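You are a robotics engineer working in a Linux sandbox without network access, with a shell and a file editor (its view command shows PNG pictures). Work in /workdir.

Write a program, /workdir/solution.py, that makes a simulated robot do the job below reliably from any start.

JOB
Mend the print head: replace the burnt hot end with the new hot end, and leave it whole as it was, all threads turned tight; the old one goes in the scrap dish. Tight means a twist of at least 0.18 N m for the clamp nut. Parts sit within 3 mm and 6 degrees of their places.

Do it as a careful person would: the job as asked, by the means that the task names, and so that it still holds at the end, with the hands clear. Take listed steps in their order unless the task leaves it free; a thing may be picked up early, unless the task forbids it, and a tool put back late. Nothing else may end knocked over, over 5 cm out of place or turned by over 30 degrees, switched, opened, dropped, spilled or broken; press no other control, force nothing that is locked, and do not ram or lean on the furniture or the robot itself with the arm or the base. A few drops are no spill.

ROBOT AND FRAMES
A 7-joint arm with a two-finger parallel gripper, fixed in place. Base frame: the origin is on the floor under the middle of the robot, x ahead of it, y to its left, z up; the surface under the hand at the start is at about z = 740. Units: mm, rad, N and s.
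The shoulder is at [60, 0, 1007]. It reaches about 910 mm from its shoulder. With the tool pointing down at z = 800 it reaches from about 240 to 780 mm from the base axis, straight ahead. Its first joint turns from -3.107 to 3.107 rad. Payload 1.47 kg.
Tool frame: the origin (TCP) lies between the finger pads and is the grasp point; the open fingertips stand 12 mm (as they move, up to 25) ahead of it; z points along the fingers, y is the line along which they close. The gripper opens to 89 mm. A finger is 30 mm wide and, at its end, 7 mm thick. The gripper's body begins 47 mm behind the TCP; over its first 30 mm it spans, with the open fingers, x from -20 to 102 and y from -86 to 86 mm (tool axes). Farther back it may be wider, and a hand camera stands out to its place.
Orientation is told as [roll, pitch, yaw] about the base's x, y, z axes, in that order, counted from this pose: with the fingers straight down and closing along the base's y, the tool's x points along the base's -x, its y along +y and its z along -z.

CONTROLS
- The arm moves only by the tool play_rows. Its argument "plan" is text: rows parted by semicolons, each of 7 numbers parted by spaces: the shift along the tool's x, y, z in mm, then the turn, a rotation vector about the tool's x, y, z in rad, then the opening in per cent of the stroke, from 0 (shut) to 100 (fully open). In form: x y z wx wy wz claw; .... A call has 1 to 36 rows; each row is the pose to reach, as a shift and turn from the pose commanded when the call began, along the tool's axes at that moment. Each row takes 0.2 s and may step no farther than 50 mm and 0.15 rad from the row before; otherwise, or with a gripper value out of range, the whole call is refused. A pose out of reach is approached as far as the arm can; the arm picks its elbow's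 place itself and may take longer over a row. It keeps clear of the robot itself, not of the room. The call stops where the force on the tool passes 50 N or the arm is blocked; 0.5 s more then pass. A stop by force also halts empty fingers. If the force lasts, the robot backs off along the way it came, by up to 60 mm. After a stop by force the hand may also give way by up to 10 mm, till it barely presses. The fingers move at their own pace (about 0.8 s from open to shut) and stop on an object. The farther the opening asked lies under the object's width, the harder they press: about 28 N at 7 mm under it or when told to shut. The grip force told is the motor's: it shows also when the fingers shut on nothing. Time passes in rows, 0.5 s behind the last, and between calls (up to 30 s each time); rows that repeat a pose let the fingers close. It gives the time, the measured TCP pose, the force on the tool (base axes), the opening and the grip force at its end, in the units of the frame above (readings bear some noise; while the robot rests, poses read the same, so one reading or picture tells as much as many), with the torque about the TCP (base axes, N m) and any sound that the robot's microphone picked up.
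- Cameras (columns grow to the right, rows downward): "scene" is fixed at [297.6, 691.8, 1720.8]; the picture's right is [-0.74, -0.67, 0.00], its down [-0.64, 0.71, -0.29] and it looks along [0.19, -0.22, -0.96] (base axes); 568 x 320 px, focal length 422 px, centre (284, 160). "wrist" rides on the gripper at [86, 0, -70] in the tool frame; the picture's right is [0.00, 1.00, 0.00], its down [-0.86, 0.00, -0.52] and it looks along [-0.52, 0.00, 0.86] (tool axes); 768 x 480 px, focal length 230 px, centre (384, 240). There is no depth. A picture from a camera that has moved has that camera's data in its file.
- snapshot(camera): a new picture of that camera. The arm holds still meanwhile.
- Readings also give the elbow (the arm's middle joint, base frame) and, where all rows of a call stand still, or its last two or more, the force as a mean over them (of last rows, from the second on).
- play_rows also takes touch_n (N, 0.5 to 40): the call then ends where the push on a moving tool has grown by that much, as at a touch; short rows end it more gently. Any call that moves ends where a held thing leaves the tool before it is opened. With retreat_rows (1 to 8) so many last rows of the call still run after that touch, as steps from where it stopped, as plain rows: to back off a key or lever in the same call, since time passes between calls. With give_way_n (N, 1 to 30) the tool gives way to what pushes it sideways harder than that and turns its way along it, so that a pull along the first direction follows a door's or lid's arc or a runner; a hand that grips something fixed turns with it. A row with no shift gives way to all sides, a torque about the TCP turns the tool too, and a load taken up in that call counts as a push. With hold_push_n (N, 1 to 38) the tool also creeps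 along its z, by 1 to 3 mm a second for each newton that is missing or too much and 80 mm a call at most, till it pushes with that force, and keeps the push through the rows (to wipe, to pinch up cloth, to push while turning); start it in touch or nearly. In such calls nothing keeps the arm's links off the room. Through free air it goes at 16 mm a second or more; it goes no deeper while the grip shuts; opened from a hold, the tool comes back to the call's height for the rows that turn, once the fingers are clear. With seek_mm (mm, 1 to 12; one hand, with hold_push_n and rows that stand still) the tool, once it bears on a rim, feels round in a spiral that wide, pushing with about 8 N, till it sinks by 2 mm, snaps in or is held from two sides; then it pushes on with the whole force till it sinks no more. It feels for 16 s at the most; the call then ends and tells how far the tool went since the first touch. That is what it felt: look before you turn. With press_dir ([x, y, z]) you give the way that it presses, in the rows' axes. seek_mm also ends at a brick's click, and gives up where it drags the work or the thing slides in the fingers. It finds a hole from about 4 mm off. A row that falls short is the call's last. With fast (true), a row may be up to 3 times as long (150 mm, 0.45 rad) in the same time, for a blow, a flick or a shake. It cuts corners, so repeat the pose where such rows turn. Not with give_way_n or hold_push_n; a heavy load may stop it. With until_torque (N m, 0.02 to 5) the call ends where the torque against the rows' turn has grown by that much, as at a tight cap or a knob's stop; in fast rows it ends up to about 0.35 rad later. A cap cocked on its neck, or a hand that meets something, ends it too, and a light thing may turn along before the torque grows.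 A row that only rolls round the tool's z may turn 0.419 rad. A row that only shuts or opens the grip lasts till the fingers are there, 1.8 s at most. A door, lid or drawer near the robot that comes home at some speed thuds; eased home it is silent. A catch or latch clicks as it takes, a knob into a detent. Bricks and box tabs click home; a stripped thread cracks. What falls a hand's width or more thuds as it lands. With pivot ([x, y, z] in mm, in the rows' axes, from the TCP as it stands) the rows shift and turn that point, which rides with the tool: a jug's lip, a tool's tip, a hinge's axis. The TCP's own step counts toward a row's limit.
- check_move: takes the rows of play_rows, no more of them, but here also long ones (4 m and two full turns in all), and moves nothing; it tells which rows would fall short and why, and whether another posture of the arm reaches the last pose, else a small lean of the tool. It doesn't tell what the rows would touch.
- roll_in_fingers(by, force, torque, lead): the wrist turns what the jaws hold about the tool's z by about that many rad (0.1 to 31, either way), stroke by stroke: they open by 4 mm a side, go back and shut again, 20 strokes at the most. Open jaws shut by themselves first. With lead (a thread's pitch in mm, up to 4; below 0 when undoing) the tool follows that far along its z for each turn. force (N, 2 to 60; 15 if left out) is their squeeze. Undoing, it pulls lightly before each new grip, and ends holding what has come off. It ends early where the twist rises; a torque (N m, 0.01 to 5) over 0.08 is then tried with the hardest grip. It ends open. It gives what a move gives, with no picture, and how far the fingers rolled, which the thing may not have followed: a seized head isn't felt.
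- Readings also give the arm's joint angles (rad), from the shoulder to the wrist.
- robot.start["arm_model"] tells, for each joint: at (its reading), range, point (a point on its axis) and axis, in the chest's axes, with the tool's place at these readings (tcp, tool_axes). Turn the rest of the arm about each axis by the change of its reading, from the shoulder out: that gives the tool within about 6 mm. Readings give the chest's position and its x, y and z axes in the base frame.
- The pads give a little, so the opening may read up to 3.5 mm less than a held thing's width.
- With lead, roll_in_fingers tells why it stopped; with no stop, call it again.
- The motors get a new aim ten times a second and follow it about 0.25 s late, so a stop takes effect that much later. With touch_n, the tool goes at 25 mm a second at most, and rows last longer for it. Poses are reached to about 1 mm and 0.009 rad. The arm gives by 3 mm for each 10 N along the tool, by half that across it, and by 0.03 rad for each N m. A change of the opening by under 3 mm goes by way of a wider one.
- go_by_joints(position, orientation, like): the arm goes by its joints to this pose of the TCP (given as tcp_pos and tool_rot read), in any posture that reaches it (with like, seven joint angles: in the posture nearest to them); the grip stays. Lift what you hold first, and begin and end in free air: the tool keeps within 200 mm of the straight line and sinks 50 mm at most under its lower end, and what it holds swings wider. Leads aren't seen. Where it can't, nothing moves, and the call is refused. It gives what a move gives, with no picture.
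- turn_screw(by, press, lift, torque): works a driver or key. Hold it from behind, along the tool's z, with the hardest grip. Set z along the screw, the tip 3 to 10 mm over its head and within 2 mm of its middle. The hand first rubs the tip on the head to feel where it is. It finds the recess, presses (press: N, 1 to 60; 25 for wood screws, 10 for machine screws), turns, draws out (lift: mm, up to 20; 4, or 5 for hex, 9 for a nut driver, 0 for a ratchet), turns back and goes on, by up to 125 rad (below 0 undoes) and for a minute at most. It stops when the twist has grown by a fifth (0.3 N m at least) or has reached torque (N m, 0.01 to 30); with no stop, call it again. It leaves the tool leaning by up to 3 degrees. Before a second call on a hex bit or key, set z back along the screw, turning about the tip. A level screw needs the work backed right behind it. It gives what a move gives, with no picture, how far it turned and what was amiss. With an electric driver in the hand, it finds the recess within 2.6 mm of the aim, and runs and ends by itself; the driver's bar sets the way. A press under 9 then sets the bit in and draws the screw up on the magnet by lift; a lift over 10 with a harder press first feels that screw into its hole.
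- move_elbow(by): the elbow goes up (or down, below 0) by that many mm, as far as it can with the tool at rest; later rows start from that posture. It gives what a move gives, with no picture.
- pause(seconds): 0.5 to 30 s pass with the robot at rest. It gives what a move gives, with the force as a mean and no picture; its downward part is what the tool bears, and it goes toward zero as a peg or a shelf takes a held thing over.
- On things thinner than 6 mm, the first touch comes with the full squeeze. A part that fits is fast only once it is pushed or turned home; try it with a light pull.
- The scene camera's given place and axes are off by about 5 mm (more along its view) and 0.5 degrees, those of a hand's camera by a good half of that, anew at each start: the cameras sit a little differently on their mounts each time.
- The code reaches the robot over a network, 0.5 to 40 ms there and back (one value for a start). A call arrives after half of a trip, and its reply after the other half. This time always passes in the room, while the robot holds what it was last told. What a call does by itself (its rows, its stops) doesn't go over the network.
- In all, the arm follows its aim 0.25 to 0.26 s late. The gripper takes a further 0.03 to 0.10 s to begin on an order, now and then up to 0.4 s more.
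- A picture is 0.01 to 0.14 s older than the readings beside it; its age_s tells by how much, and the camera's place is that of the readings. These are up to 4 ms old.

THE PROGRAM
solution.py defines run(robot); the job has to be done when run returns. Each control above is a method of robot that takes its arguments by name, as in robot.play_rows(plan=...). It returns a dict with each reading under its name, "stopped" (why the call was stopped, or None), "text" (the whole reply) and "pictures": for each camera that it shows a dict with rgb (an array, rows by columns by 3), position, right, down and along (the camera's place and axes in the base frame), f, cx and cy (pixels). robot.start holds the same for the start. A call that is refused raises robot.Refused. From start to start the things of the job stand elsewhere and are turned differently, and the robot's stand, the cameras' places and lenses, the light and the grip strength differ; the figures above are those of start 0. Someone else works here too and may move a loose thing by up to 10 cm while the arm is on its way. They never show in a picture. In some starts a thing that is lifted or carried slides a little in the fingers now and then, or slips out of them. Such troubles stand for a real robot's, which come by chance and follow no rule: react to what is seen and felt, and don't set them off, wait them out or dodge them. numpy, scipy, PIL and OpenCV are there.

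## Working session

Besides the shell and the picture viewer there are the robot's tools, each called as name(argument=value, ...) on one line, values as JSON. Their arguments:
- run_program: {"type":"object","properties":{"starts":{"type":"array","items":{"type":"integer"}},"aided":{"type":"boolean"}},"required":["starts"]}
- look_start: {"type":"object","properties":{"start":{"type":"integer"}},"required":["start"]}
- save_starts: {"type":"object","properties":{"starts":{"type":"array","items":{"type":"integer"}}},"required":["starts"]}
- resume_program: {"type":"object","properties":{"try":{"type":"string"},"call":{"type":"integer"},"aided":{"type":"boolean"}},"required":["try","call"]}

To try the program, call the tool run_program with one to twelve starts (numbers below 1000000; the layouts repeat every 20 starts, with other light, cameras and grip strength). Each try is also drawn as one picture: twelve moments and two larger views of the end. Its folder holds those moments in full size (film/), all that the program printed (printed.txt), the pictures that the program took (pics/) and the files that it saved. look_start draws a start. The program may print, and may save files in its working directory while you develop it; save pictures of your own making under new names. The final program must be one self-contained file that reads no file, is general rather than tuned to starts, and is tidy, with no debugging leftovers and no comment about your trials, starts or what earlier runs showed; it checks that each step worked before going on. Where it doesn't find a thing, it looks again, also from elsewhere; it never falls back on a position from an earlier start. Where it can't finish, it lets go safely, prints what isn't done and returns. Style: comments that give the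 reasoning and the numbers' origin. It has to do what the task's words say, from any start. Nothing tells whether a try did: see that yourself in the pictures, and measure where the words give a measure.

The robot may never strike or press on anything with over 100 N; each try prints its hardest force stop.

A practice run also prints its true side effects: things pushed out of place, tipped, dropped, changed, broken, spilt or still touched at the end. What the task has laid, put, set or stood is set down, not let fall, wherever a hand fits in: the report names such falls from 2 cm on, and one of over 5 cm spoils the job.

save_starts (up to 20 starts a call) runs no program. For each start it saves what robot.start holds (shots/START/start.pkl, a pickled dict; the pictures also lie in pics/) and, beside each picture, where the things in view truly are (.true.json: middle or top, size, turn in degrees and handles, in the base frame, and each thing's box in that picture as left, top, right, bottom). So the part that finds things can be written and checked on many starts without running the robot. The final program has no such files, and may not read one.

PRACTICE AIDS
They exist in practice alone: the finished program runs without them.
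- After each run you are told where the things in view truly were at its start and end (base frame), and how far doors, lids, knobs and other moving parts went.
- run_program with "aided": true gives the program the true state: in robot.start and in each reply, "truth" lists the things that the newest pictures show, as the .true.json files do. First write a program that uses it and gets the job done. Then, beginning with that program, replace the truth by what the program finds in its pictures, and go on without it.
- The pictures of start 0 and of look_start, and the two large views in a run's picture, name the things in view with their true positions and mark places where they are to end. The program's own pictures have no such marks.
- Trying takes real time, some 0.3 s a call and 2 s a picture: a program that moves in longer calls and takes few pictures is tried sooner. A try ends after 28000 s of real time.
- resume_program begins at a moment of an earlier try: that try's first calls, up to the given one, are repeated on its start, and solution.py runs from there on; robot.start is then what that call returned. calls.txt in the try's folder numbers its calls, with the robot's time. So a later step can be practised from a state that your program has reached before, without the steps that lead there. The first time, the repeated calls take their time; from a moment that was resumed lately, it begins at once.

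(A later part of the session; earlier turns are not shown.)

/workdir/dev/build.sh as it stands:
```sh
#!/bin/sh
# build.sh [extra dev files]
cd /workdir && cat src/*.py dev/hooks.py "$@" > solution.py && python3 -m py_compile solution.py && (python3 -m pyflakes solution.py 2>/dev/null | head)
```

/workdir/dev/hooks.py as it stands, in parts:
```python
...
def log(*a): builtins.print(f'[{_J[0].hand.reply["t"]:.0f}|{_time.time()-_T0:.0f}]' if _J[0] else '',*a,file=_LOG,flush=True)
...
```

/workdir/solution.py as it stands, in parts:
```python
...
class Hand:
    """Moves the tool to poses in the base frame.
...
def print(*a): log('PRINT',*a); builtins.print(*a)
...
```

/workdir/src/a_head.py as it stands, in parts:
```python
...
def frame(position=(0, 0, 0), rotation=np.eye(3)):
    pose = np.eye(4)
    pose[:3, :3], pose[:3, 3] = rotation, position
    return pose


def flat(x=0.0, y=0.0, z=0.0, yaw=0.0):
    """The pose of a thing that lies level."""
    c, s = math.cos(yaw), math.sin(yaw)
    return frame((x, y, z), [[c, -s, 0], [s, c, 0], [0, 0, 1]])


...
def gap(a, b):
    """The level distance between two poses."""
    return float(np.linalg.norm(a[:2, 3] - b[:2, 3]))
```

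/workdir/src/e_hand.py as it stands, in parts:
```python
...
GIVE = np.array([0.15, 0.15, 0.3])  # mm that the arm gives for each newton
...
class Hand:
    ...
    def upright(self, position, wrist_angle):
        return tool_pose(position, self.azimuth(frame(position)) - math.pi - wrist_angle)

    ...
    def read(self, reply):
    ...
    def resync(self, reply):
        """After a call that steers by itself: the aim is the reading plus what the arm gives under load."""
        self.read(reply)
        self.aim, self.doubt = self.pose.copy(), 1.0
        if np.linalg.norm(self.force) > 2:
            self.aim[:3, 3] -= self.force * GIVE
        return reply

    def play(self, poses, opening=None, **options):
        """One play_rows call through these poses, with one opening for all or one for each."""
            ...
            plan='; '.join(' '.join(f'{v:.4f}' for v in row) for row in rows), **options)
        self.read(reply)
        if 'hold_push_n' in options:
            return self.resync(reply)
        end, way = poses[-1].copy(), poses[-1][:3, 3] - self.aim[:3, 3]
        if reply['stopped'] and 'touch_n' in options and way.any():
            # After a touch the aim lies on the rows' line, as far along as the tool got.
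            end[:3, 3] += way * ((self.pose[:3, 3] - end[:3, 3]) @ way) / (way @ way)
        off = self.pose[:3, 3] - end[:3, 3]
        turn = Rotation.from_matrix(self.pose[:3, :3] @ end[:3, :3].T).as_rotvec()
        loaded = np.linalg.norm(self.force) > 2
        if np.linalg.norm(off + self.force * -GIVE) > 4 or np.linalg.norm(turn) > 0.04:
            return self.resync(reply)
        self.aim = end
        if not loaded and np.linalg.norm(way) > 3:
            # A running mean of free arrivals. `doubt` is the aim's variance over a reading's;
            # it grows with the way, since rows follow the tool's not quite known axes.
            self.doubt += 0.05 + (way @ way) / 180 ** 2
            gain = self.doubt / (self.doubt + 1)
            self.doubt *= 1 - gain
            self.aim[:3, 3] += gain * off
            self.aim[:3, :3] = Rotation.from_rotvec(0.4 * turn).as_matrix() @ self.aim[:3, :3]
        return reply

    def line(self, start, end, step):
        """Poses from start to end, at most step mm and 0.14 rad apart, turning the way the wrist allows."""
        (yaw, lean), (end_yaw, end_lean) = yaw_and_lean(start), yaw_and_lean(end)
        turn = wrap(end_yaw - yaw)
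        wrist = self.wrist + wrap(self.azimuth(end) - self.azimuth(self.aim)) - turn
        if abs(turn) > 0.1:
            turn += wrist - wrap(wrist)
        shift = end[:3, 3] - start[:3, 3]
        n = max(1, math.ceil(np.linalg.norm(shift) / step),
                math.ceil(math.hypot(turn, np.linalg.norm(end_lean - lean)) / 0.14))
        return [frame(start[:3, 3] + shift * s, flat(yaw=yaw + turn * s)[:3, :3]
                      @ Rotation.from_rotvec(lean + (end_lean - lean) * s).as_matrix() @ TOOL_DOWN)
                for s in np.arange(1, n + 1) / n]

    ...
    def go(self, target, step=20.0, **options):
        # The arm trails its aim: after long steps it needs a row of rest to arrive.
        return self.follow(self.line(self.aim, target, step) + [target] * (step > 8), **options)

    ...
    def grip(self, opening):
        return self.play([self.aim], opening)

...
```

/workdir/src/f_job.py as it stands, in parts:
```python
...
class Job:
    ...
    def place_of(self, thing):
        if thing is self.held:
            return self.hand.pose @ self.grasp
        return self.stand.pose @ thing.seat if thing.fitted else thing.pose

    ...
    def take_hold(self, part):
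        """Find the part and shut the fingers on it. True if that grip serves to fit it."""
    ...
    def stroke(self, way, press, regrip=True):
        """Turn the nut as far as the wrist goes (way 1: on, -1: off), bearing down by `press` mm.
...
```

View /tmp/m.png

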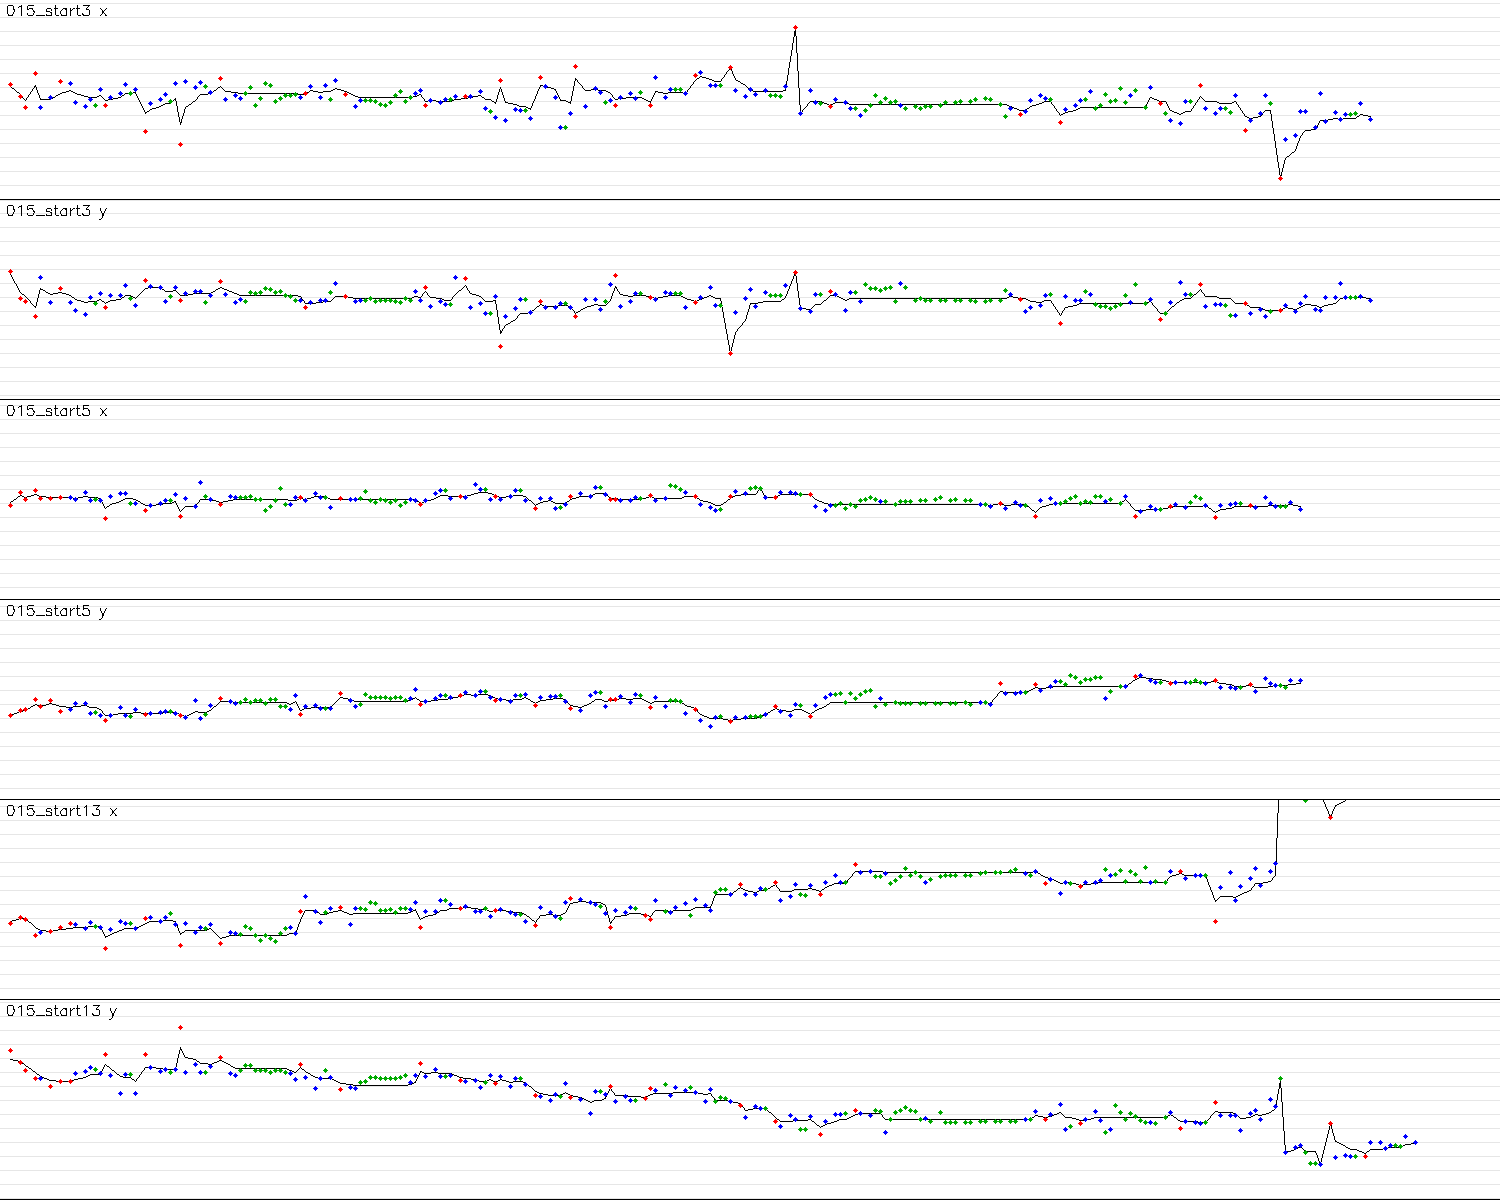

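```bash
cd /workdir && cat > dev/t11.py <<'E'
import re,sys,glob,numpy as np
np.set_printoptions(precision=2,suppress=True)
for f in sorted(glob.glob('runs/01[45]*/plays.txt')):
    acc=np.zeros(3); R=[]
    for l in open(f):
        n,rows=map(int,l.split()[:2]); v=[np.array(x.split(),float) for x in re.findall(r'\[([^\]]*)\]',l)]
        way,off,rot,corr,F=v[:5]
        R.append([n,rows,np.linalg.norm(way[:2]),np.linalg.norm(F),*(acc+off),np.linalg.norm(way),'stop' in l]); acc=acc+corr
    R=np.array(R); d=np.linalg.norm(np.diff(R[:,4:6],axis=0),axis=1); ok=(R[1:,3]<2)&(R[:-1,3]<2)&(R[:-1,2]<30)&(R[1:,8]==0)&(R[:-1,8]==0)
    s=f[5:-10].ljust(12)
    for lo,hi in((0,.5),(.5,5),(5,20),(20,60)):
        m=ok&(R[1:,7]>=lo)&(R[1:,7]<hi)&(R[1:,2]<30); s+=f' | way{lo}-{hi} n{m.sum():3d} rms {np.sqrt((d[m]**2).mean()/2) if m.any() else 0:.2f}'
    m=ok&(R[1:,2]>=30); s+=f' | fly n{m.sum()} rms {np.sqrt((d[m]**2).mean()/2):.2f} max {d[m].max():.1f}'
    print(s)
E
python3 dev/t11.py
cat > dev/x2.py <<'E'
_LOG=open('log.txt','w')
def run(robot):
    h=Hand(robot)
    def L(*a): print(*a,file=_LOG,flush=True)
    def tr():
        t=robot.snapshot(camera='wrist')['truth']
        return [(x['name'][:9],x['yaw'],x['centre']) for x in t if x['name']=='print head stand' or x['name']=='clamp nut' and x['centre'][2]>770]
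    L(tr())
    for tq in (0.1,0.14,0.18,0.22,0.28,0.34,0.4,0.5,0.65,0.9):
        r=robot.roll_in_fingers(by=31,force=15,lead=1,torque=tq)
        L(tq,[l for l in r['text'].split('\n') if l.startswith(('fingers','strokes','stopped','heard'))],r['joint angles'][6],tr())
E
cat src/*.py dev/x2.py > solution.py
```

```text
014_start10  | way0-0.5 n  9 rms 0.21 | way0.5-5 n  0 rms 0.00 | way5-20 n  4 rms 0.62 | way20-60 n 10 rms 0.86 | fly n8 rms 1.13 max 2.8
014_start11  | way0-0.5 n  7 rms 0.30 | way0.5-5 n  1 rms 0.45 | way5-20 n  4 rms 0.78 | way20-60 n  9 rms 1.17 | fly n8 rms 1.10 max 3.1
014_start12  | way0-0.5 n  8 rms 0.11 | way0.5-5 n  2 rms 0.51 | way5-20 n  4 rms 0.29 | way20-60 n 11 rms 0.58 | fly n7 rms 0.88 max 1.8
014_start13  | way0-0.5 n  9 rms 0.18 | way0.5-5 n  0 rms 0.00 | way5-20 n  4 rms 0.85 | way20-60 n  8 rms 0.58 | fly n9 rms 1.01 max 2.1
014_start2   | way0-0.5 n  9 rms 0.32 | way0.5-5 n  0 rms 0.00 | way5-20 n  4 rms 0.67 | way20-60 n  8 rms 0.57 | fly n9 rms 0.65 max 1.5
014_start3   | way0-0.5 n  8 rms 0.19 | way0.5-5 n  1 rms 0.58 | way5-20 n  4 rms 0.83 | way20-60 n 10 rms 0.86 | fly n7 rms 1.34 max 2.7
014_start4   | way0-0.5 n  8 rms 0.07 | way0.5-5 n  1 rms 0.62 | way5-20 n  4 rms 0.43 | way20-60 n  8 rms 0.99 | fly n9 rms 1.17 max 2.6
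014_start5   | way0-0.5 n 10 rms 0.11 | way0.5-5 n  0 rms 0.00 | way5-20 n  6 rms 0.29 | way20-60 n 12 rms 0.57 | fly n7 rms 0.83 max 2.0
014_start6   | way0-0.5 n  9 rms 0.37 | way0.5-5 n  1 rms 0.45 | way5-20 n  4 rms 0.49 | way20-60 n 11 rms 1.00 | fly n7 rms 1.12 max 3.0
014_start7   | way0-0.5 n  7 rms 0.34 | way0.5-5 n  1 rms 0.53 | way5-20 n  4 rms 0.62 | way20-60 n  7 rms 0.65 | fly n9 rms 1.16 max 2.6
014_start8   | way0-0.5 n  8 rms 0.25 | way0.5-5 n  1 rms 0.65 | way5-20 n  4 rms 0.33 | way20-60 n  8 rms 0.49 | fly n9 rms 0.70 max 2.2
014_start9   | way0-0.5 n  8 rms 0.39 | way0.5-5 n  2 rms 0.35 | way5-20 n  4 rms 0.45 | way20-60 n  9 rms 0.71 | fly n8 rms 0.96 max 2.8
015_start13  | way0-0.5 n 21 rms 0.22 | way0.5-5 n 16 rms 0.62 | way5-20 n 26 rms 0.55 | way20-60 n 23 rms 0.59 | fly n24 rms 1.23 max 3.6
015_start3   | way0-0.5 n 19 rms 0.45 | way0.5-5 n 14 rms 0.67 | way5-20 n 24 rms 0.76 | way20-60 n 27 rms 0.80 | fly n24 rms 1.86 max 5.3
015_start5   | way0-0.5 n 21 rms 0.16 | way0.5-5 n 10 rms 0.51 | way5-20 n 24 rms 0.37 | way20-60 n 24 rms 0.49 | fly n23 rms 0.68 max 1.6
```

resume_program(try="015_start3", call=181, aided=true)

```text
start 3: the program ran to its end; ended at 435 s after 21 calls; force stops 0; side effects: none; picture: runs/016_start3/film.png
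truly, at the start (base frame, mm): print head stand middle [636.0, 58.0, 765.0], turned -98.0 degrees; new hot end middle [464.0, -37.0, 747.0], turned -103.0 degrees; cooling fan middle [636.0, 58.0, 785.0], turned -98.0 degrees; fan cowl middle [636.0, 58.0, 779.0], turned -98.0 degrees; burnt hot end middle [626.0, 59.0, 765.0], turned -98.0 degrees; dish top [570.0, -187.0, 744.0], turned -102.0 degrees; scrap dish middle [570.0, -187.0, 754.0], turned -102.0 degrees
truly, at the end (base frame, mm): print head stand middle [636.0, 58.0, 765.0], turned -98.0 degrees; new hot end middle [627.0, 59.0, 765.0], turned -98.0 degrees; clamp bar middle [636.0, 57.0, 780.0], turned -98.0 degrees; cooling fan middle [570.0, 218.0, 745.0], turned -80.0 degrees; clamp nut middle [754.0, 74.0, 747.0], turned 47.0 degrees; clamp nut middle [648.0, 229.0, 747.0], turned 13.0 degrees; fan cowl middle [488.0, 119.0, 761.0], turned -88.0 degrees; burnt hot end middle [569.0, -187.0, 751.0], turned -12.0 degrees; dish top [570.0, -187.0, 744.0], turned -102.0 degrees; print head leaflet middle [873.0, -35.0, 873.0], turned -91.0 degrees; thumb nut middle [650.0, 360.0, 747.0], turned -90.0 degrees; long spacer middle [595.0, 360.0, 751.0], turned -90.0 degrees; short spacer middle [545.0, 360.0, 745.0], turned -90.0 degrees; scrap dish middle [570.0, -187.0, 754.0], turned -102.0 degrees; pillar middle [645.0, 410.0, 757.0], turned -90.0 degrees; thumb nut middle [700.0, 405.0, 747.0], turned -90.0 degrees
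```

```bash
cd /workdir && cat runs/016_start3/log.txt | cut -c1-330; cat runs/016_start3/printed.txt | head; tail -25 runs/016_start3/calls.txt
```

```text
[('print hea', -98.0, [636.0, 58.0, 765.0])]
0.1 ['fingers rolled: 0.0', 'strokes: 0', 'stopped: the jaws are shut, and hold nothing'] -0.408 [('print hea', -98.0, [636.0, 58.0, 765.0])]
0.14 ['fingers rolled: 0.0', 'strokes: 0', 'stopped: the jaws are shut, and hold nothing'] -0.408 [('print hea', -98.0, [636.0, 58.0, 765.0])]
0.18 ['fingers rolled: 0.0', 'strokes: 0', 'stopped: the jaws are shut, and hold nothing'] -0.408 [('print hea', -98.0, [636.0, 58.0, 765.0])]
0.22 ['fingers rolled: 0.0', 'strokes: 0', 'stopped: the jaws are shut, and hold nothing'] -0.408 [('print hea', -98.0, [636.0, 58.0, 765.0])]
0.28 ['fingers rolled: 0.0', 'strokes: 0', 'stopped: the jaws are shut, and hold nothing'] -0.408 [('print hea', -98.0, [636.0, 58.0, 765.0])]
0.34 ['fingers rolled: 0.0', 'strokes: 0', 'stopped: the jaws are shut, and hold nothing'] -0.408 [('print hea', -98.0, [636.0, 58.0, 765.0])]
0.4 ['fingers rolled: 0.0', 'strokes: 0', 'stopped: the jaws are shut, and hold nothing'] -0.408 [('print hea', -98.0, [636.0, 58.0, 765.0])]
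0.5 ['fingers rolled: 0.0', 'strokes: 0', 'stopped: the jaws are shut, and hold nothing'] -0.408 [('print hea', -98.0, [636.0, 58.0, 765.0])]
0.65 ['fingers rolled: 0.0', 'strokes: 0', 'stopped: the jaws are shut, and hold nothing'] -0.408 [('print hea', -98.0, [636.0, 58.0, 765.0])]
0.9 ['fingers rolled: 0.0', 'strokes: 0', 'stopped: the jaws are shut, and hold nothing'] -0.408 [('print hea', -98.0, [636.0, 58.0, 765.0])]
178 406.4 s play_rows
179 407.5 s play_rows
180 412.0 s play_rows
181 413.9 s play_rows
182 413.9 s snapshot
183 416.3 s roll_in_fingers
184 416.3 s snapshot
185 418.3 s roll_in_fingers
186 418.3 s snapshot
187 420.4 s roll_in_fingers
188 420.4 s snapshot
189 422.4 s roll_in_fingers
190 422.4 s snapshot
191 424.4 s roll_in_fingers
192 424.4 s snapshot
193 426.5 s roll_in_fingers
194 426.5 s snapshot
195 428.5 s roll_in_fingers
196 428.5 s snapshot
197 430.5 s roll_in_fingers
198 430.5 s snapshot
199 432.5 s roll_in_fingers
200 432.5 s snapshot
201 434.6 s roll_in_fingers
202 434.6 s snapshot
```

View /workdir/runs/016_start3/film.png

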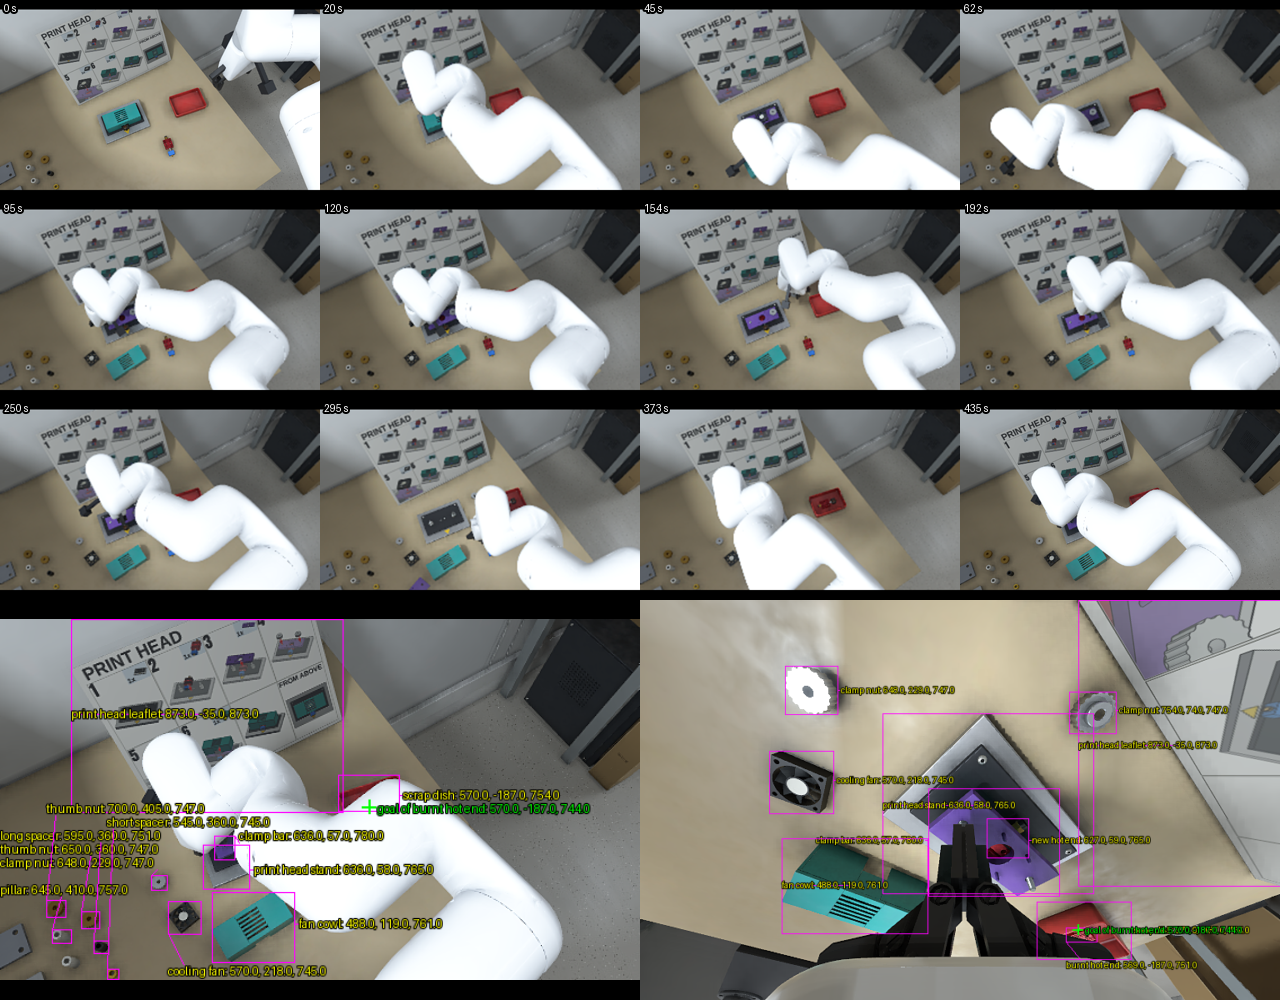

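```bash
cd /workdir && python3 - <<'E'
import re
p='src/e_hand.py'; s=open(p).read()
old=s[s.index("        off = self.pose[:3, 3] - end[:3, 3]\n"):s.index("    def line(self")]
new='''        off = self.pose[:3, 3] - end[:3, 3]
        turn = Rotation.from_matrix(self.pose[:3, :3] @ end[:3, :3].T).as_rotvec()
        # Slow moves end within about 0.6 mm of their aim, long quick ones up to 5 mm off.
        quick = 'touch_n' not in options and np.linalg.norm(way) > 40
        if (np.linalg.norm(off - self.force * GIVE) > (10 if quick else 5) or np.linalg.norm(turn) > 0.04
                or reply['stopped'] and 'touch_n' not in options):
            return self.resync(reply)
        self.aim = end
        if np.linalg.norm(self.force) < 2 and np.linalg.norm(way) > 2 and not reply['stopped']:
            # A running mean of free arrivals. `doubt` is the aim's variance over a slow arrival's;
            # it grows with the way, since rows follow the tool's not quite known axes.
            self.doubt += 0.02 + (way @ way) / 250 ** 2
            gain = self.doubt / (self.doubt + (8 if quick else 1))
            self.doubt *= 1 - gain
            self.aim[:3, 3] += gain * off
            self.aim[:3, :3] = Rotation.from_rotvec(0.3 * turn).as_matrix() @ self.aim[:3, :3]
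        return reply

'''
open(p,'w').write(s.replace(old,new))
E
cat > dev/y3.py <<'E'
def _ladder(s):
    h=s.hand; nut=s.nuts[0]
    def tr():
        t=s.robot.snapshot(camera='wrist')['truth']
        return [(x['name'][:9],x['yaw'],x['centre']) for x in t if x['name']=='print head stand' or x['name']=='clamp nut' and x['centre'][2]>770 and gap(frame(x['centre']),h.pose)<20]
    s.take_hold(nut); s.nut_level=h.aim[2,3]; log('orig',tr())
    def probe(way,n):
        h.grip(0); h.play([h.aim@flat(z=2.5)]*2); base=h.aim.copy()
        for k in range(n):
            p=base@flat(yaw=way*0.02*k); T=[]
            for j in range(4): h.play([p]); T.append(h.reply['ft_torque'][2])
            log('   twist',k,np.round(np.mean(T),3),np.array(T),h.reply['tool_rot'][2],tr() if k%2==0 else '')
        h.play([h.pose])
    probe(-1,14)
    s.stroke(-1,1,regrip=False)
    h.grip(34); h.go(h.upright([*h.aim[:2,3],s.nut_level],-0.5))
    for tq in LADDER:
        r=h.resync(s.robot.roll_in_fingers(by=31,force=15,lead=1,torque=tq)); h.asked=h.opening
        log('LADDER',tq,tr())
        h.go(h.upright([*s.place_of(nut)[:2,3],s.nut_level],-0.5))
LADDER=(0.1,0.14,0.18,0.22,0.28,0.34,0.4,0.5,0.65,0.9)
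def _steps(s):
    yield 'find',s.survey
    yield 'cowl',s.take_off,s.cowl
    yield 'fan',s.take_off,s.fan
    yield 'ladder',_ladder,s
Job.steps=_steps
E
dev/build.sh dev/y3.py
```

```text
(no output)
```

run_program(starts=[3,5,13], aided=true)

```text
start 3: the program ran to its end; ended at 509 s after 147 calls; force stops 0; side effects: none; picture: runs/017_start3/film.png
truly, at the start (base frame, mm): print head stand middle [636.0, 58.0, 765.0], turned -98.0 degrees; new hot end middle [464.0, -37.0, 747.0], turned -103.0 degrees; cooling fan middle [636.0, 58.0, 785.0], turned -98.0 degrees; fan cowl middle [636.0, 58.0, 779.0], turned -98.0 degrees; burnt hot end middle [626.0, 59.0, 765.0], turned -98.0 degrees; dish top [570.0, -187.0, 744.0], turned -102.0 degrees; scrap dish middle [570.0, -187.0, 754.0], turned -102.0 degrees
truly, at the end (base frame, mm): print head stand middle [635.0, 58.0, 765.0], turned -97.0 degrees; new hot end middle [464.0, -37.0, 747.0], turned -103.0 degrees; clamp bar middle [635.0, 58.0, 780.0], turned -98.0 degrees; cooling fan middle [537.0, 190.0, 745.0], turned -82.0 degrees; clamp nut middle [641.0, 102.0, 787.0], turned -170.0 degrees; clamp nut middle [630.0, 14.0, 787.0], turned -97.0 degrees; fan cowl middle [467.0, 75.0, 761.0], turned -93.0 degrees; burnt hot end middle [626.0, 59.0, 765.0], turned -98.0 degrees; dish top [570.0, -187.0, 744.0], turned -102.0 degrees; print head leaflet middle [873.0, -35.0, 873.0], turned -91.0 degrees; thumb nut middle [650.0, 360.0, 747.0], turned -90.0 degrees; long spacer middle [595.0, 360.0, 751.0], turned -90.0 degrees; short spacer middle [545.0, 360.0, 745.0], turned -90.0 degrees; scrap dish middle [570.0, -187.0, 754.0], turned -102.0 degrees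; short spacer middle [495.0, 360.0, 745.0], turned -90.0 degrees; pillar middle [645.0, 410.0, 757.0], turned -90.0 degrees
The new hot end is in, the head is whole and tight, and the burnt one is in the scrap dish.

start 5: the program ran to its end; ended at 415 s after 147 calls; force stops 0; side effects: none; picture: runs/017_start5/film.png
truly, at the start (base frame, mm): print head stand middle [720.0, 237.0, 765.0], turned -86.0 degrees; new hot end middle [625.0, 385.0, 747.0], turned -169.0 degrees; cooling fan middle [720.0, 237.0, 785.0], turned -86.0 degrees; fan cowl middle [720.0, 237.0, 779.0], turned -86.0 degrees; burnt hot end middle [710.0, 237.0, 765.0], turned -86.0 degrees; dish top [641.0, 9.0, 744.0], turned -74.0 degrees; scrap dish middle [641.0, 9.0, 754.0], turned -74.0 degrees
truly, at the end (base frame, mm): print head stand middle [719.0, 238.0, 765.0], turned -86.0 degrees; new hot end middle [625.0, 385.0, 747.0], turned -169.0 degrees; clamp bar middle [719.0, 237.0, 780.0], turned -86.0 degrees; cooling fan middle [549.0, 109.0, 745.0], turned -93.0 degrees; clamp nut middle [716.0, 281.0, 787.0], turned -157.0 degrees; clamp nut middle [722.0, 194.0, 787.0], turned -86.0 degrees; fan cowl middle [563.0, 238.0, 761.0], turned -81.0 degrees; burnt hot end middle [710.0, 237.0, 765.0], turned -86.0 degrees; dish top [641.0, 9.0, 744.0], turned -74.0 degrees; print head leaflet middle [917.0, 147.0, 873.0], turned -92.0 degrees; scrap dish middle [641.0, 9.0, 754.0], turned -74.0 degrees; thumb nut middle [700.0, 560.0, 747.0], turned -90.0 degrees; long spacer middle [645.0, 560.0, 751.0], turned -90.0 degrees; short spacer middle [595.0, 560.0, 745.0], turned -90.0 degrees; short spacer middle [545.0, 560.0, 745.0], turned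 -90.0 degrees; pillar middle [695.0, 610.0, 757.0], turned -90.0 degrees
The new hot end is in, the head is whole and tight, and the burnt one is in the scrap dish.

start 13: the program ran to its end; ended at 417 s after 148 calls; force stops 0; side effects: none; picture: runs/017_start13/film.png
truly, at the start (base frame, mm): print head stand middle [619.0, 239.0, 765.0], turned -99.0 degrees; new hot end middle [596.0, 408.0, 747.0], turned 73.0 degrees; cooling fan middle [619.0, 239.0, 785.0], turned -99.0 degrees; fan cowl middle [619.0, 239.0, 779.0], turned -99.0 degrees; burnt hot end middle [610.0, 241.0, 765.0], turned -99.0 degrees; dish top [792.0, 119.0, 744.0], turned -76.0 degrees
truly, at the end (base frame, mm): print head stand middle [619.0, 239.0, 765.0], turned -99.0 degrees; new hot end middle [596.0, 408.0, 747.0], turned 73.0 degrees; clamp bar middle [619.0, 239.0, 780.0], turned -99.0 degrees; cooling fan middle [543.0, 103.0, 745.0], turned -110.0 degrees; clamp nut middle [626.0, 283.0, 787.0], turned -170.0 degrees; clamp nut middle [612.0, 196.0, 787.0], turned -99.0 degrees; fan cowl middle [459.0, 215.0, 761.0], turned -94.0 degrees; burnt hot end middle [610.0, 241.0, 765.0], turned -99.0 degrees; dish top [792.0, 119.0, 744.0], turned -76.0 degrees; short spacer middle [645.0, 510.0, 745.0], turned -90.0 degrees; short spacer middle [595.0, 510.0, 745.0], turned -90.0 degrees; scrap dish middle [792.0, 119.0, 754.0], turned -76.0 degrees; long spacer middle [695.0, 510.0, 751.0], turned -90.0 degrees; thumb nut middle [750.0, 510.0, 747.0], turned -90.0 degrees; pillar middle [645.0, 560.0, 757.0], turned -90.0 degrees; pillar middle [595.0, 560.0, 757.0], turned -90.0 degrees
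The new hot end is in, the head is whole and tight, and the burnt one is in the scrap dish.
```

```bash
cd /workdir && for s in 3 5 13; do echo == $s; grep -E "orig|twist|roll_in|LADDER|heard" runs/017_start$s/log.txt | sed -e 's/roll_in_fingers {[^}]*}//' -e "s/'print hea'/S/;s/'clamp nut'/N/" | cut -c1-260; done
```

```text
== 3
[37|49]    #20 play_rows {} [636.4, 58.1, 836.6] F [0.3, -0.5, -1.0] T -0.03 o 55.5 q7 -1.196 heard: pop
[75|103] orig [(S, -98.0, [636.0, 58.0, 765.0]), (N, -98.0, [642.0, 101.0, 787.0])]
[80|115]    twist 0 -0.03 [-0.04 -0.04 -0.03 -0.01] -1.4 [(S, -98.0, [636.0, 58.0, 765.0]), (N, -98.0, [642.0, 101.0, 787.0])]
[82|121]    twist 1 -0.02 [-0.07  0.01  0.01 -0.03] -1.381 
[85|129]    twist 2 -0.045 [-0.07 -0.01 -0.03 -0.07] -1.359 [(S, -98.0, [636.0, 58.0, 765.0]), (N, -95.0, [642.0, 101.0, 787.0])]
[88|135]    twist 3 -0.025 [-0.05 -0.02  0.   -0.03] -1.339 
[91|142]    twist 4 -0.057 [-0.11 -0.06 -0.06  0.  ] -1.318 [(S, -98.0, [636.0, 58.0, 765.0]), (N, -93.0, [642.0, 101.0, 787.0])]
[94|149]    twist 5 -0.04 [-0.05 -0.03 -0.03 -0.05] -1.302 
[97|157]    twist 6 0.002 [-0.05  0.02  0.02  0.02] -1.277 [(S, -98.0, [636.0, 58.0, 765.0]), (N, -91.0, [642.0, 101.0, 787.0])]
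[100|164]    twist 7 -0.035 [-0.03 -0.05 -0.01 -0.05] -1.262 
[102|172]    twist 8 -0.032 [-0.04 -0.02 -0.02 -0.05] -1.238 [(S, -98.0, [636.0, 58.0, 765.0]), (N, -88.0, [642.0, 101.0, 787.0])]
[105|178]    twist 9 -0.025 [-0.08  0.01 -0.01 -0.02] -1.22 
[108|186]    twist 10 -0.045 [-0.09 -0.03 -0.03 -0.03] -1.199 [(S, -98.0, [636.0, 58.0, 765.0]), (N, -86.0, [642.0, 101.0, 787.0])]
[111|192]    twist 11 -0.05 [-0.09 -0.05 -0.04 -0.02] -1.178 
[114|200]    twist 12 -0.04 [-0.06 -0.03  0.   -0.07] -1.159 [(S, -98.0, [636.0, 58.0, 765.0]), (N, -84.0, [642.0, 101.0, 787.0])]
[117|206]    twist 13 -0.038 [-0.09 -0.02 -0.02 -0.02] -1.138 
[124|242]    #117  [642.1, 101.1, 812.9] F [0.32, 0.13, -0.24] T -0.01 o 39.1 q7 0.644 fingers rolled: 1.536 | strokes: 3 | stopped: the twist at the wrist rose to the torque asked for
[140|244] LADDER 0.1 [(S, -98.0, [636.0, 58.0, 765.0]), (N, -134.0, [642.0, 101.0, 787.0])]
[143|262]    #120  [641.7, 101.7, 813.9] F [-0.12, 0.07, 0.13] T -0.02 o 38.5 q7 -0.291 fingers rolled: 0.035 | strokes: 2 | stopped: the twist at the wrist rose to the torque asked for
[155|264] LADDER 0.14 [(S, -98.0, [636.0, 58.0, 765.0]), (N, -136.0, [642.0, 101.0, 787.0])]
[156|282]    #123  [641.8, 101.7, 814.0] F [0.03, 0.01, -0.06] T 0.03 o 39.1 q7 -0.173 fingers rolled: 0.035 | strokes: 2 | stopped: the twist at the wrist rose to the torque asked for
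[168|283] LADDER 0.18 [(S, -98.0, [636.0, 58.0, 765.0]), (N, -143.0, [642.0, 101.0, 787.0])]
[169|300]    #126  [642.4, 101.7, 813.2] F [-0.01, 0.02, 0.05] T 0.0 o 39.1 q7 -0.159 fingers rolled: 0.209 | strokes: 2 | stopped: the twist at the wrist rose to the torque asked for
[182|302] LADDER 0.22 [(S, -98.0, [636.0, 58.0, 765.0]), (N, -144.0, [642.0, 102.0, 787.0])]
[183|320]    #129  [640.7, 101.5, 813.4] F [-0.07, 0.18, -0.17] T 0.02 o 39.1 q7 0.044 fingers rolled: 0.367 | strokes: 2 | stopped: the twist at the wrist rose to the torque asked for
[196|321] LADDER 0.28 [(S, -98.0, [636.0, 58.0, 765.0]), (N, -155.0, [642.0, 102.0, 787.0])]
[197|408]    #132  [641.0, 102.1, 813.8] F [0.12, -0.3, -0.04] T -0.01 o 38.4 q7 1.101 fingers rolled: 7.871 | strokes: 8
[258|410] LADDER 0.34 [(S, -98.0, [636.0, 58.0, 765.0]), (N, -164.0, [642.0, 102.0, 787.0])]
[261|504]    #135  [641.2, 101.6, 813.9] F [0.09, -0.09, 0.33] T -0.01 o 38.4 q7 0.672 fingers rolled: 13.753 | strokes: 8 | stopped: the twist at the wrist rose to the torque asked for
[330|506] LADDER 0.4 [(S, -97.0, [635.0, 58.0, 765.0]), (N, -161.0, [641.0, 101.0, 787.0])]
[332|593]    #138  [641.4, 101.3, 814.5] F [-0.06, 0.08, 0.07] T 0.0 o 38.7 q7 0.922 fingers rolled: 10.455 | strokes: 8 | stopped: the twist at the wrist rose to the torque asked for
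[396|595] LADDER 0.5 [(S, -97.0, [635.0, 58.0, 765.0]), (N, -165.0, [641.0, 101.0, 787.0])]
[399|641]    #141  [640.8, 101.1, 813.1] F [0.1, 0.14, 0.21] T -0.01 o 38.7 q7 1.913 fingers rolled: 5.253 | strokes: 4 | stopped: it turns too hard, or the strokes slip, at about 0.49 N m
[429|642] LADDER 0.65 [(S, -97.0, [635.0, 58.0, 765.0]), (N, -167.0, [641.0, 101.0, 787.0])]
[433|749]    #144  [640.9, 101.5, 815.4] F [0.05, 0.06, -0.13] T -0.04 o 39.5 q7 1.148 fingers rolled: 11.153 | strokes: 10
[503|751] LADDER 0.9 [(S, -97.0, [635.0, 58.0, 765.0]), (N, -170.0, [641.0, 102.0, 787.0])]
== 5
[33|46]    #20 play_rows {} [720.1, 236.7, 837.6] F [-0.1, 0.3, -1.3] T -0.02 o 55.7 q7 -1.388 heard: pop
[73|102] orig [(S, -86.0, [719.0, 237.0, 765.0]), (N, -86.0, [716.0, 281.0, 787.0])]
[77|112]    twist 0 -0.038 [-0.02 -0.05 -0.06 -0.02] -1.164 [(S, -86.0, [719.0, 237.0, 765.0]), (N, -86.0, [716.0, 281.0, 787.0])]
[80|119]    twist 1 -0.038 [-0.04 -0.06 -0.01 -0.04] -1.143 
[83|126]    twist 2 -0.062 [-0.05 -0.08 -0.04 -0.08] -1.125 [(S, -86.0, [719.0, 237.0, 765.0]), (N, -83.0, [716.0, 281.0, 787.0])]
[86|133]    twist 3 -0.05 [-0.08 -0.04 -0.05 -0.03] -1.105 
[89|140]    twist 4 -0.048 [-0.02 -0.07 -0.05 -0.05] -1.086 [(S, -86.0, [719.0, 237.0, 765.0]), (N, -81.0, [716.0, 281.0, 787.0])]
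[92|147]    twist 5 -0.035 [-0.05 -0.07 -0.02  0.  ] -1.064 
[95|155]    twist 6 -0.04 [-0.07 -0.01 -0.06 -0.02] -1.047 [(S, -86.0, [719.0, 237.0, 765.0]), (N, -78.0, [716.0, 281.0, 787.0])]
[98|161]    twist 7 -0.042 [-0.06 -0.04 -0.03 -0.04] -1.025 
[100|170]    twist 8 -0.04 [-0.06 -0.02 -0.08  0.  ] -1.003 [(S, -86.0, [719.0, 237.0, 765.0]), (N, -76.0, [716.0, 281.0, 787.0])]
[103|176]    twist 9 -0.032 [-0.02 -0.02 -0.04 -0.05] -0.986 
[106|184]    twist 10 -0.03 [-0.06 -0.02  0.01 -0.05] -0.961 [(S, -86.0, [719.0, 237.0, 765.0]), (N, -73.0, [716.0, 281.0, 787.0])]
[109|191]    twist 11 -0.035 [-0.06 -0.02 -0.02 -0.04] -0.946 
[112|199]    twist 12 -0.032 [-0.03 -0.04 -0.01 -0.05] -0.927 [(S, -86.0, [719.0, 237.0, 765.0]), (N, -71.0, [716.0, 281.0, 787.0])]
[115|206]    twist 13 -0.028 [-0.01 -0.04 -0.04 -0.02] -0.906 
[122|244]    #117  [716.7, 281.0, 813.1] F [-0.11, 0.17, -0.04] T -0.03 o 38.7 q7 1.141 fingers rolled: 1.117 | strokes: 3 | stopped: the twist at the wrist rose to the torque asked for
[139|245] LADDER 0.1 [(S, -86.0, [719.0, 237.0, 765.0]), (N, -124.0, [716.0, 281.0, 787.0])]
[143|262]    #120  [716.1, 281.0, 813.7] F [0.01, 0.18, -0.02] T 0.01 o 39.3 q7 -0.471 fingers rolled: 0.017 | strokes: 2 | stopped: the twist at the wrist rose to the torque asked for
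[154|264] LADDER 0.14 [(S, -86.0, [719.0, 237.0, 765.0]), (N, -122.0, [716.0, 281.0, 787.0])]
[155|281]    #123  [716.4, 281.5, 814.1] F [-0.08, 0.13, 0.03] T 0.03 o 38.3 q7 -0.3 fingers rolled: 0.035 | strokes: 2 | stopped: the twist at the wrist rose to the torque asked for
[167|283] LADDER 0.18 [(S, -86.0, [719.0, 237.0, 765.0]), (N, -130.0, [716.0, 281.0, 787.0])]
[168|300]    #126  [716.1, 281.5, 814.2] F [-0.02, -0.02, 0.12] T 0.01 o 39.0 q7 -0.22 fingers rolled: 0.262 | strokes: 2 | stopped: the twist at the wrist rose to the torque asked for
[181|301] LADDER 0.22 [(S, -86.0, [719.0, 237.0, 765.0]), (N, -134.0, [716.0, 281.0, 787.0])]
[182|319]    #129  [716.3, 281.7, 814.4] F [0.1, 0.01, 0.1] T -0.01 o 39.0 q7 -0.958 fingers rolled: 0.541 | strokes: 2 | stopped: the twist at the wrist rose to the torque asked for
[196|321] LADDER 0.28 [(S, -86.0, [719.0, 237.0, 765.0]), (N, -147.0, [716.0, 281.0, 787.0])]
[198|338]    #132  [716.7, 281.9, 814.0] F [0.02, -0.21, 0.06] T -0.01 o 38.1 q7 -0.396 fingers rolled: 0.035 | strokes: 2 | stopped: the twist at the wrist rose to the torque asked for
[209|340] LADDER 0.34 [(S, -86.0, [719.0, 237.0, 765.0]), (N, -148.0, [716.0, 281.0, 787.0])]
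[211|388]    #135  [715.7, 281.1, 813.9] F [-0.16, 0.01, 0.07] T 0.02 o 39.0 q7 -0.094 fingers rolled: 3.386 | strokes: 5 | stopped: the twist at the wrist rose to the torque asked for
[246|390] LADDER 0.4 [(S, -86.0, [719.0, 237.0, 765.0]), (N, -151.0, [716.0, 281.0, 787.0])]
[247|495]    #138  [716.4, 281.2, 813.7] F [0.1, 0.07, -0.1] T -0.01 o 39.0 q7 0.911 fingers rolled: 13.683 | strokes: 9 | stopped: it turns too hard, or the strokes slip, at about 0.44 N m
[324|497] LADDER 0.5 [(S, -86.0, [719.0, 237.0, 765.0]), (N, -156.0, [716.0, 281.0, 787.0])]
[327|568]    #141  [716.3, 281.5, 813.6] F [-0.08, 0.24, 0.02] T -0.01 o 39.0 q7 1.061 fingers rolled: 7.418 | strokes: 7 | stopped: it turns too hard, or the strokes slip, at about 0.45 N m
[378|570] LADDER 0.65 [(S, -86.0, [719.0, 238.0, 765.0]), (N, -157.0, [716.0, 281.0, 787.0])]
[381|611]    #144  [716.1, 281.2, 813.7] F [0.03, 0.25, 0.12] T 0.0 o 38.4 q7 0.873 fingers rolled: 3.805 | strokes: 4 | stopped: it turns too hard, or the strokes slip, at about 0.44 N m
[409|613] LADDER 0.9 [(S, -86.0, [719.0, 238.0, 765.0]), (N, -157.0, [716.0, 281.0, 787.0])]
== 13
[33|46]    #20 play_rows {} [620.5, 239.6, 837.9] F [0.5, -0.1, -1.0] T 0.02 o 55.7 q7 -1.058 heard: pop
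[72|104] orig [(S, -99.0, [619.0, 239.0, 765.0]), (N, -99.0, [626.0, 283.0, 787.0])]
[76|112]    twist 0 0.038 [0.03 0.03 0.04 0.05] -1.108 [(S, -99.0, [619.0, 239.0, 765.0]), (N, -99.0, [626.0, 283.0, 787.0])]
[79|117]    twist 1 -0.035 [-0.06 -0.07  0.   -0.01] -1.089 
[82|123]    twist 2 -0.038 [-0.07 -0.02 -0.06  0.  ] -1.066 [(S, -99.0, [619.0, 239.0, 765.0]), (N, -97.0, [626.0, 283.0, 787.0])]
[85|127]    twist 3 -0.048 [-0.05 -0.05 -0.05 -0.04] -1.051 
[88|134]    twist 4 -0.038 [-0.04 -0.03 -0.07 -0.01] -1.03 [(S, -99.0, [619.0, 239.0, 765.0]), (N, -95.0, [626.0, 283.0, 787.0])]
[90|139]    twist 5 -0.025 [-0.06 -0.03 -0.01  0.  ] -1.009 
[93|144]    twist 6 -0.053 [-0.08 -0.04 -0.08 -0.01] -0.988 [(S, -99.0, [619.0, 239.0, 765.0]), (N, -92.0, [626.0, 283.0, 787.0])]
[96|149]    twist 7 -0.03 [-0.06 -0.03 -0.05  0.02] -0.967 
[99|155]    twist 8 -0.035 [-0.03 -0.04 -0.03 -0.04] -0.944 [(S, -99.0, [619.0, 239.0, 765.0]), (N, -90.0, [626.0, 283.0, 787.0])]
[102|162]    twist 9 -0.038 [-0.09  0.   -0.06  0.  ] -0.927 
[105|167]    twist 10 -0.032 [-0.06 -0.02 -0.01 -0.04] -0.908 [(S, -99.0, [619.0, 239.0, 765.0]), (N, -88.0, [626.0, 283.0, 787.0])]
[108|173]    twist 11 -0.025 [-0.04 -0.02 -0.02 -0.02] -0.89 
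[111|179]    twist 12 -0.042 [-0.06 -0.06 -0.03 -0.02] -0.866 [(S, -99.0, [619.0, 239.0, 765.0]), (N, -86.0, [626.0, 283.0, 787.0])]
[114|183]    twist 13 -0.035 [-0.04 -0.07  0.   -0.03] -0.848 
[120|218]    #117  [625.9, 282.6, 813.9] F [-0.04, 0.03, 0.16] T 0.02 o 38.4 q7 0.312 fingers rolled: 1.518 | strokes: 3 | stopped: the twist at the wrist rose to the torque asked for
[138|219] LADDER 0.1 [(S, -99.0, [619.0, 239.0, 765.0]), (N, -135.0, [626.0, 283.0, 787.0])]
[140|238]    #120  [626.0, 282.6, 813.5] F [0.08, -0.02, 0.07] T -0.03 o 39.3 q7 -0.478 fingers rolled: 0.035 | strokes: 2 | stopped: the twist at the wrist rose to the torque asked for
[151|239] LADDER 0.14 [(S, -99.0, [619.0, 239.0, 765.0]), (N, -142.0, [626.0, 283.0, 787.0])]
[152|257]    #123  [626.2, 282.8, 813.5] F [-0.02, -0.02, -0.05] T 0.05 o 38.4 q7 -0.382 fingers rolled: 0.035 | strokes: 2 | stopped: the twist at the wrist rose to the torque asked for
[164|258] LADDER 0.18 [(S, -99.0, [619.0, 239.0, 765.0]), (N, -150.0, [626.0, 283.0, 787.0])]
[165|274]    #126  [625.9, 282.8, 813.9] F [-0.12, 0.1, 0.09] T 0.0 o 39.2 q7 -0.344 fingers rolled: 0.035 | strokes: 2 | stopped: the twist at the wrist rose to the torque asked for
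[177|276] LADDER 0.22 [(S, -99.0, [619.0, 239.0, 765.0]), (N, -152.0, [626.0, 283.0, 787.0])]
[178|292]    #129  [626.4, 283.0, 813.7] F [0.09, -0.13, 0.03] T 0.02 o 39.2 q7 -0.269 fingers rolled: 0.017 | strokes: 2 | stopped: the twist at the wrist rose to the torque asked for
[190|294] LADDER 0.28 [(S, -99.0, [619.0, 239.0, 765.0]), (N, -156.0, [626.0, 283.0, 787.0])]
[191|357]    #132  [626.6, 282.3, 814.2] F [-0.16, 0.0, 0.04] T -0.02 o 38.3 q7 0.953 fingers rolled: 7.365 | strokes: 6 | stopped: the twist at the wrist rose to the torque asked for
[241|359] LADDER 0.34 [(S, -99.0, [619.0, 239.0, 765.0]), (N, -164.0, [626.0, 283.0, 787.0])]
[244|403]    #135  [626.2, 282.7, 814.0] F [-0.06, 0.03, 0.1] T -0.01 o 38.3 q7 2.468 fingers rolled: 6.213 | strokes: 4 | stopped: the twist at the wrist rose to the torque asked for
[274|405] LADDER 0.4 [(S, -99.0, [619.0, 239.0, 765.0]), (N, -167.0, [626.0, 283.0, 787.0])]
[280|446]    #139  [626.1, 282.7, 813.4] F [0.21, -0.01, -0.01] T -0.01 o 38.6 q7 0.773 fingers rolled: 3.997 | strokes: 4 | stopped: it turns too hard, or the strokes slip, at about 0.38 N m
[308|448] LADDER 0.5 [(S, -99.0, [619.0, 239.0, 765.0]), (N, -168.0, [626.0, 283.0, 787.0])]
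[311|488]    #142  [625.1, 283.3, 813.9] F [-0.3, -0.2, -0.02] T 0.02 o 38.6 q7 0.785 fingers rolled: 3.997 | strokes: 4 | stopped: it turns too hard, or the strokes slip, at about 0.46 N m
[338|490] LADDER 0.65 [(S, -99.0, [619.0, 239.0, 765.0]), (N, -169.0, [626.0, 283.0, 787.0])]
[341|586]    #145  [626.0, 283.9, 814.2] F [0.16, -0.01, -0.07] T -0.05 o 38.5 q7 2.0 fingers rolled: 8.901 | strokes: 11
[410|588] LADDER 0.9 [(S, -99.0, [619.0, 239.0, 765.0]), (N, -170.0, [626.0, 283.0, 787.0])]
```

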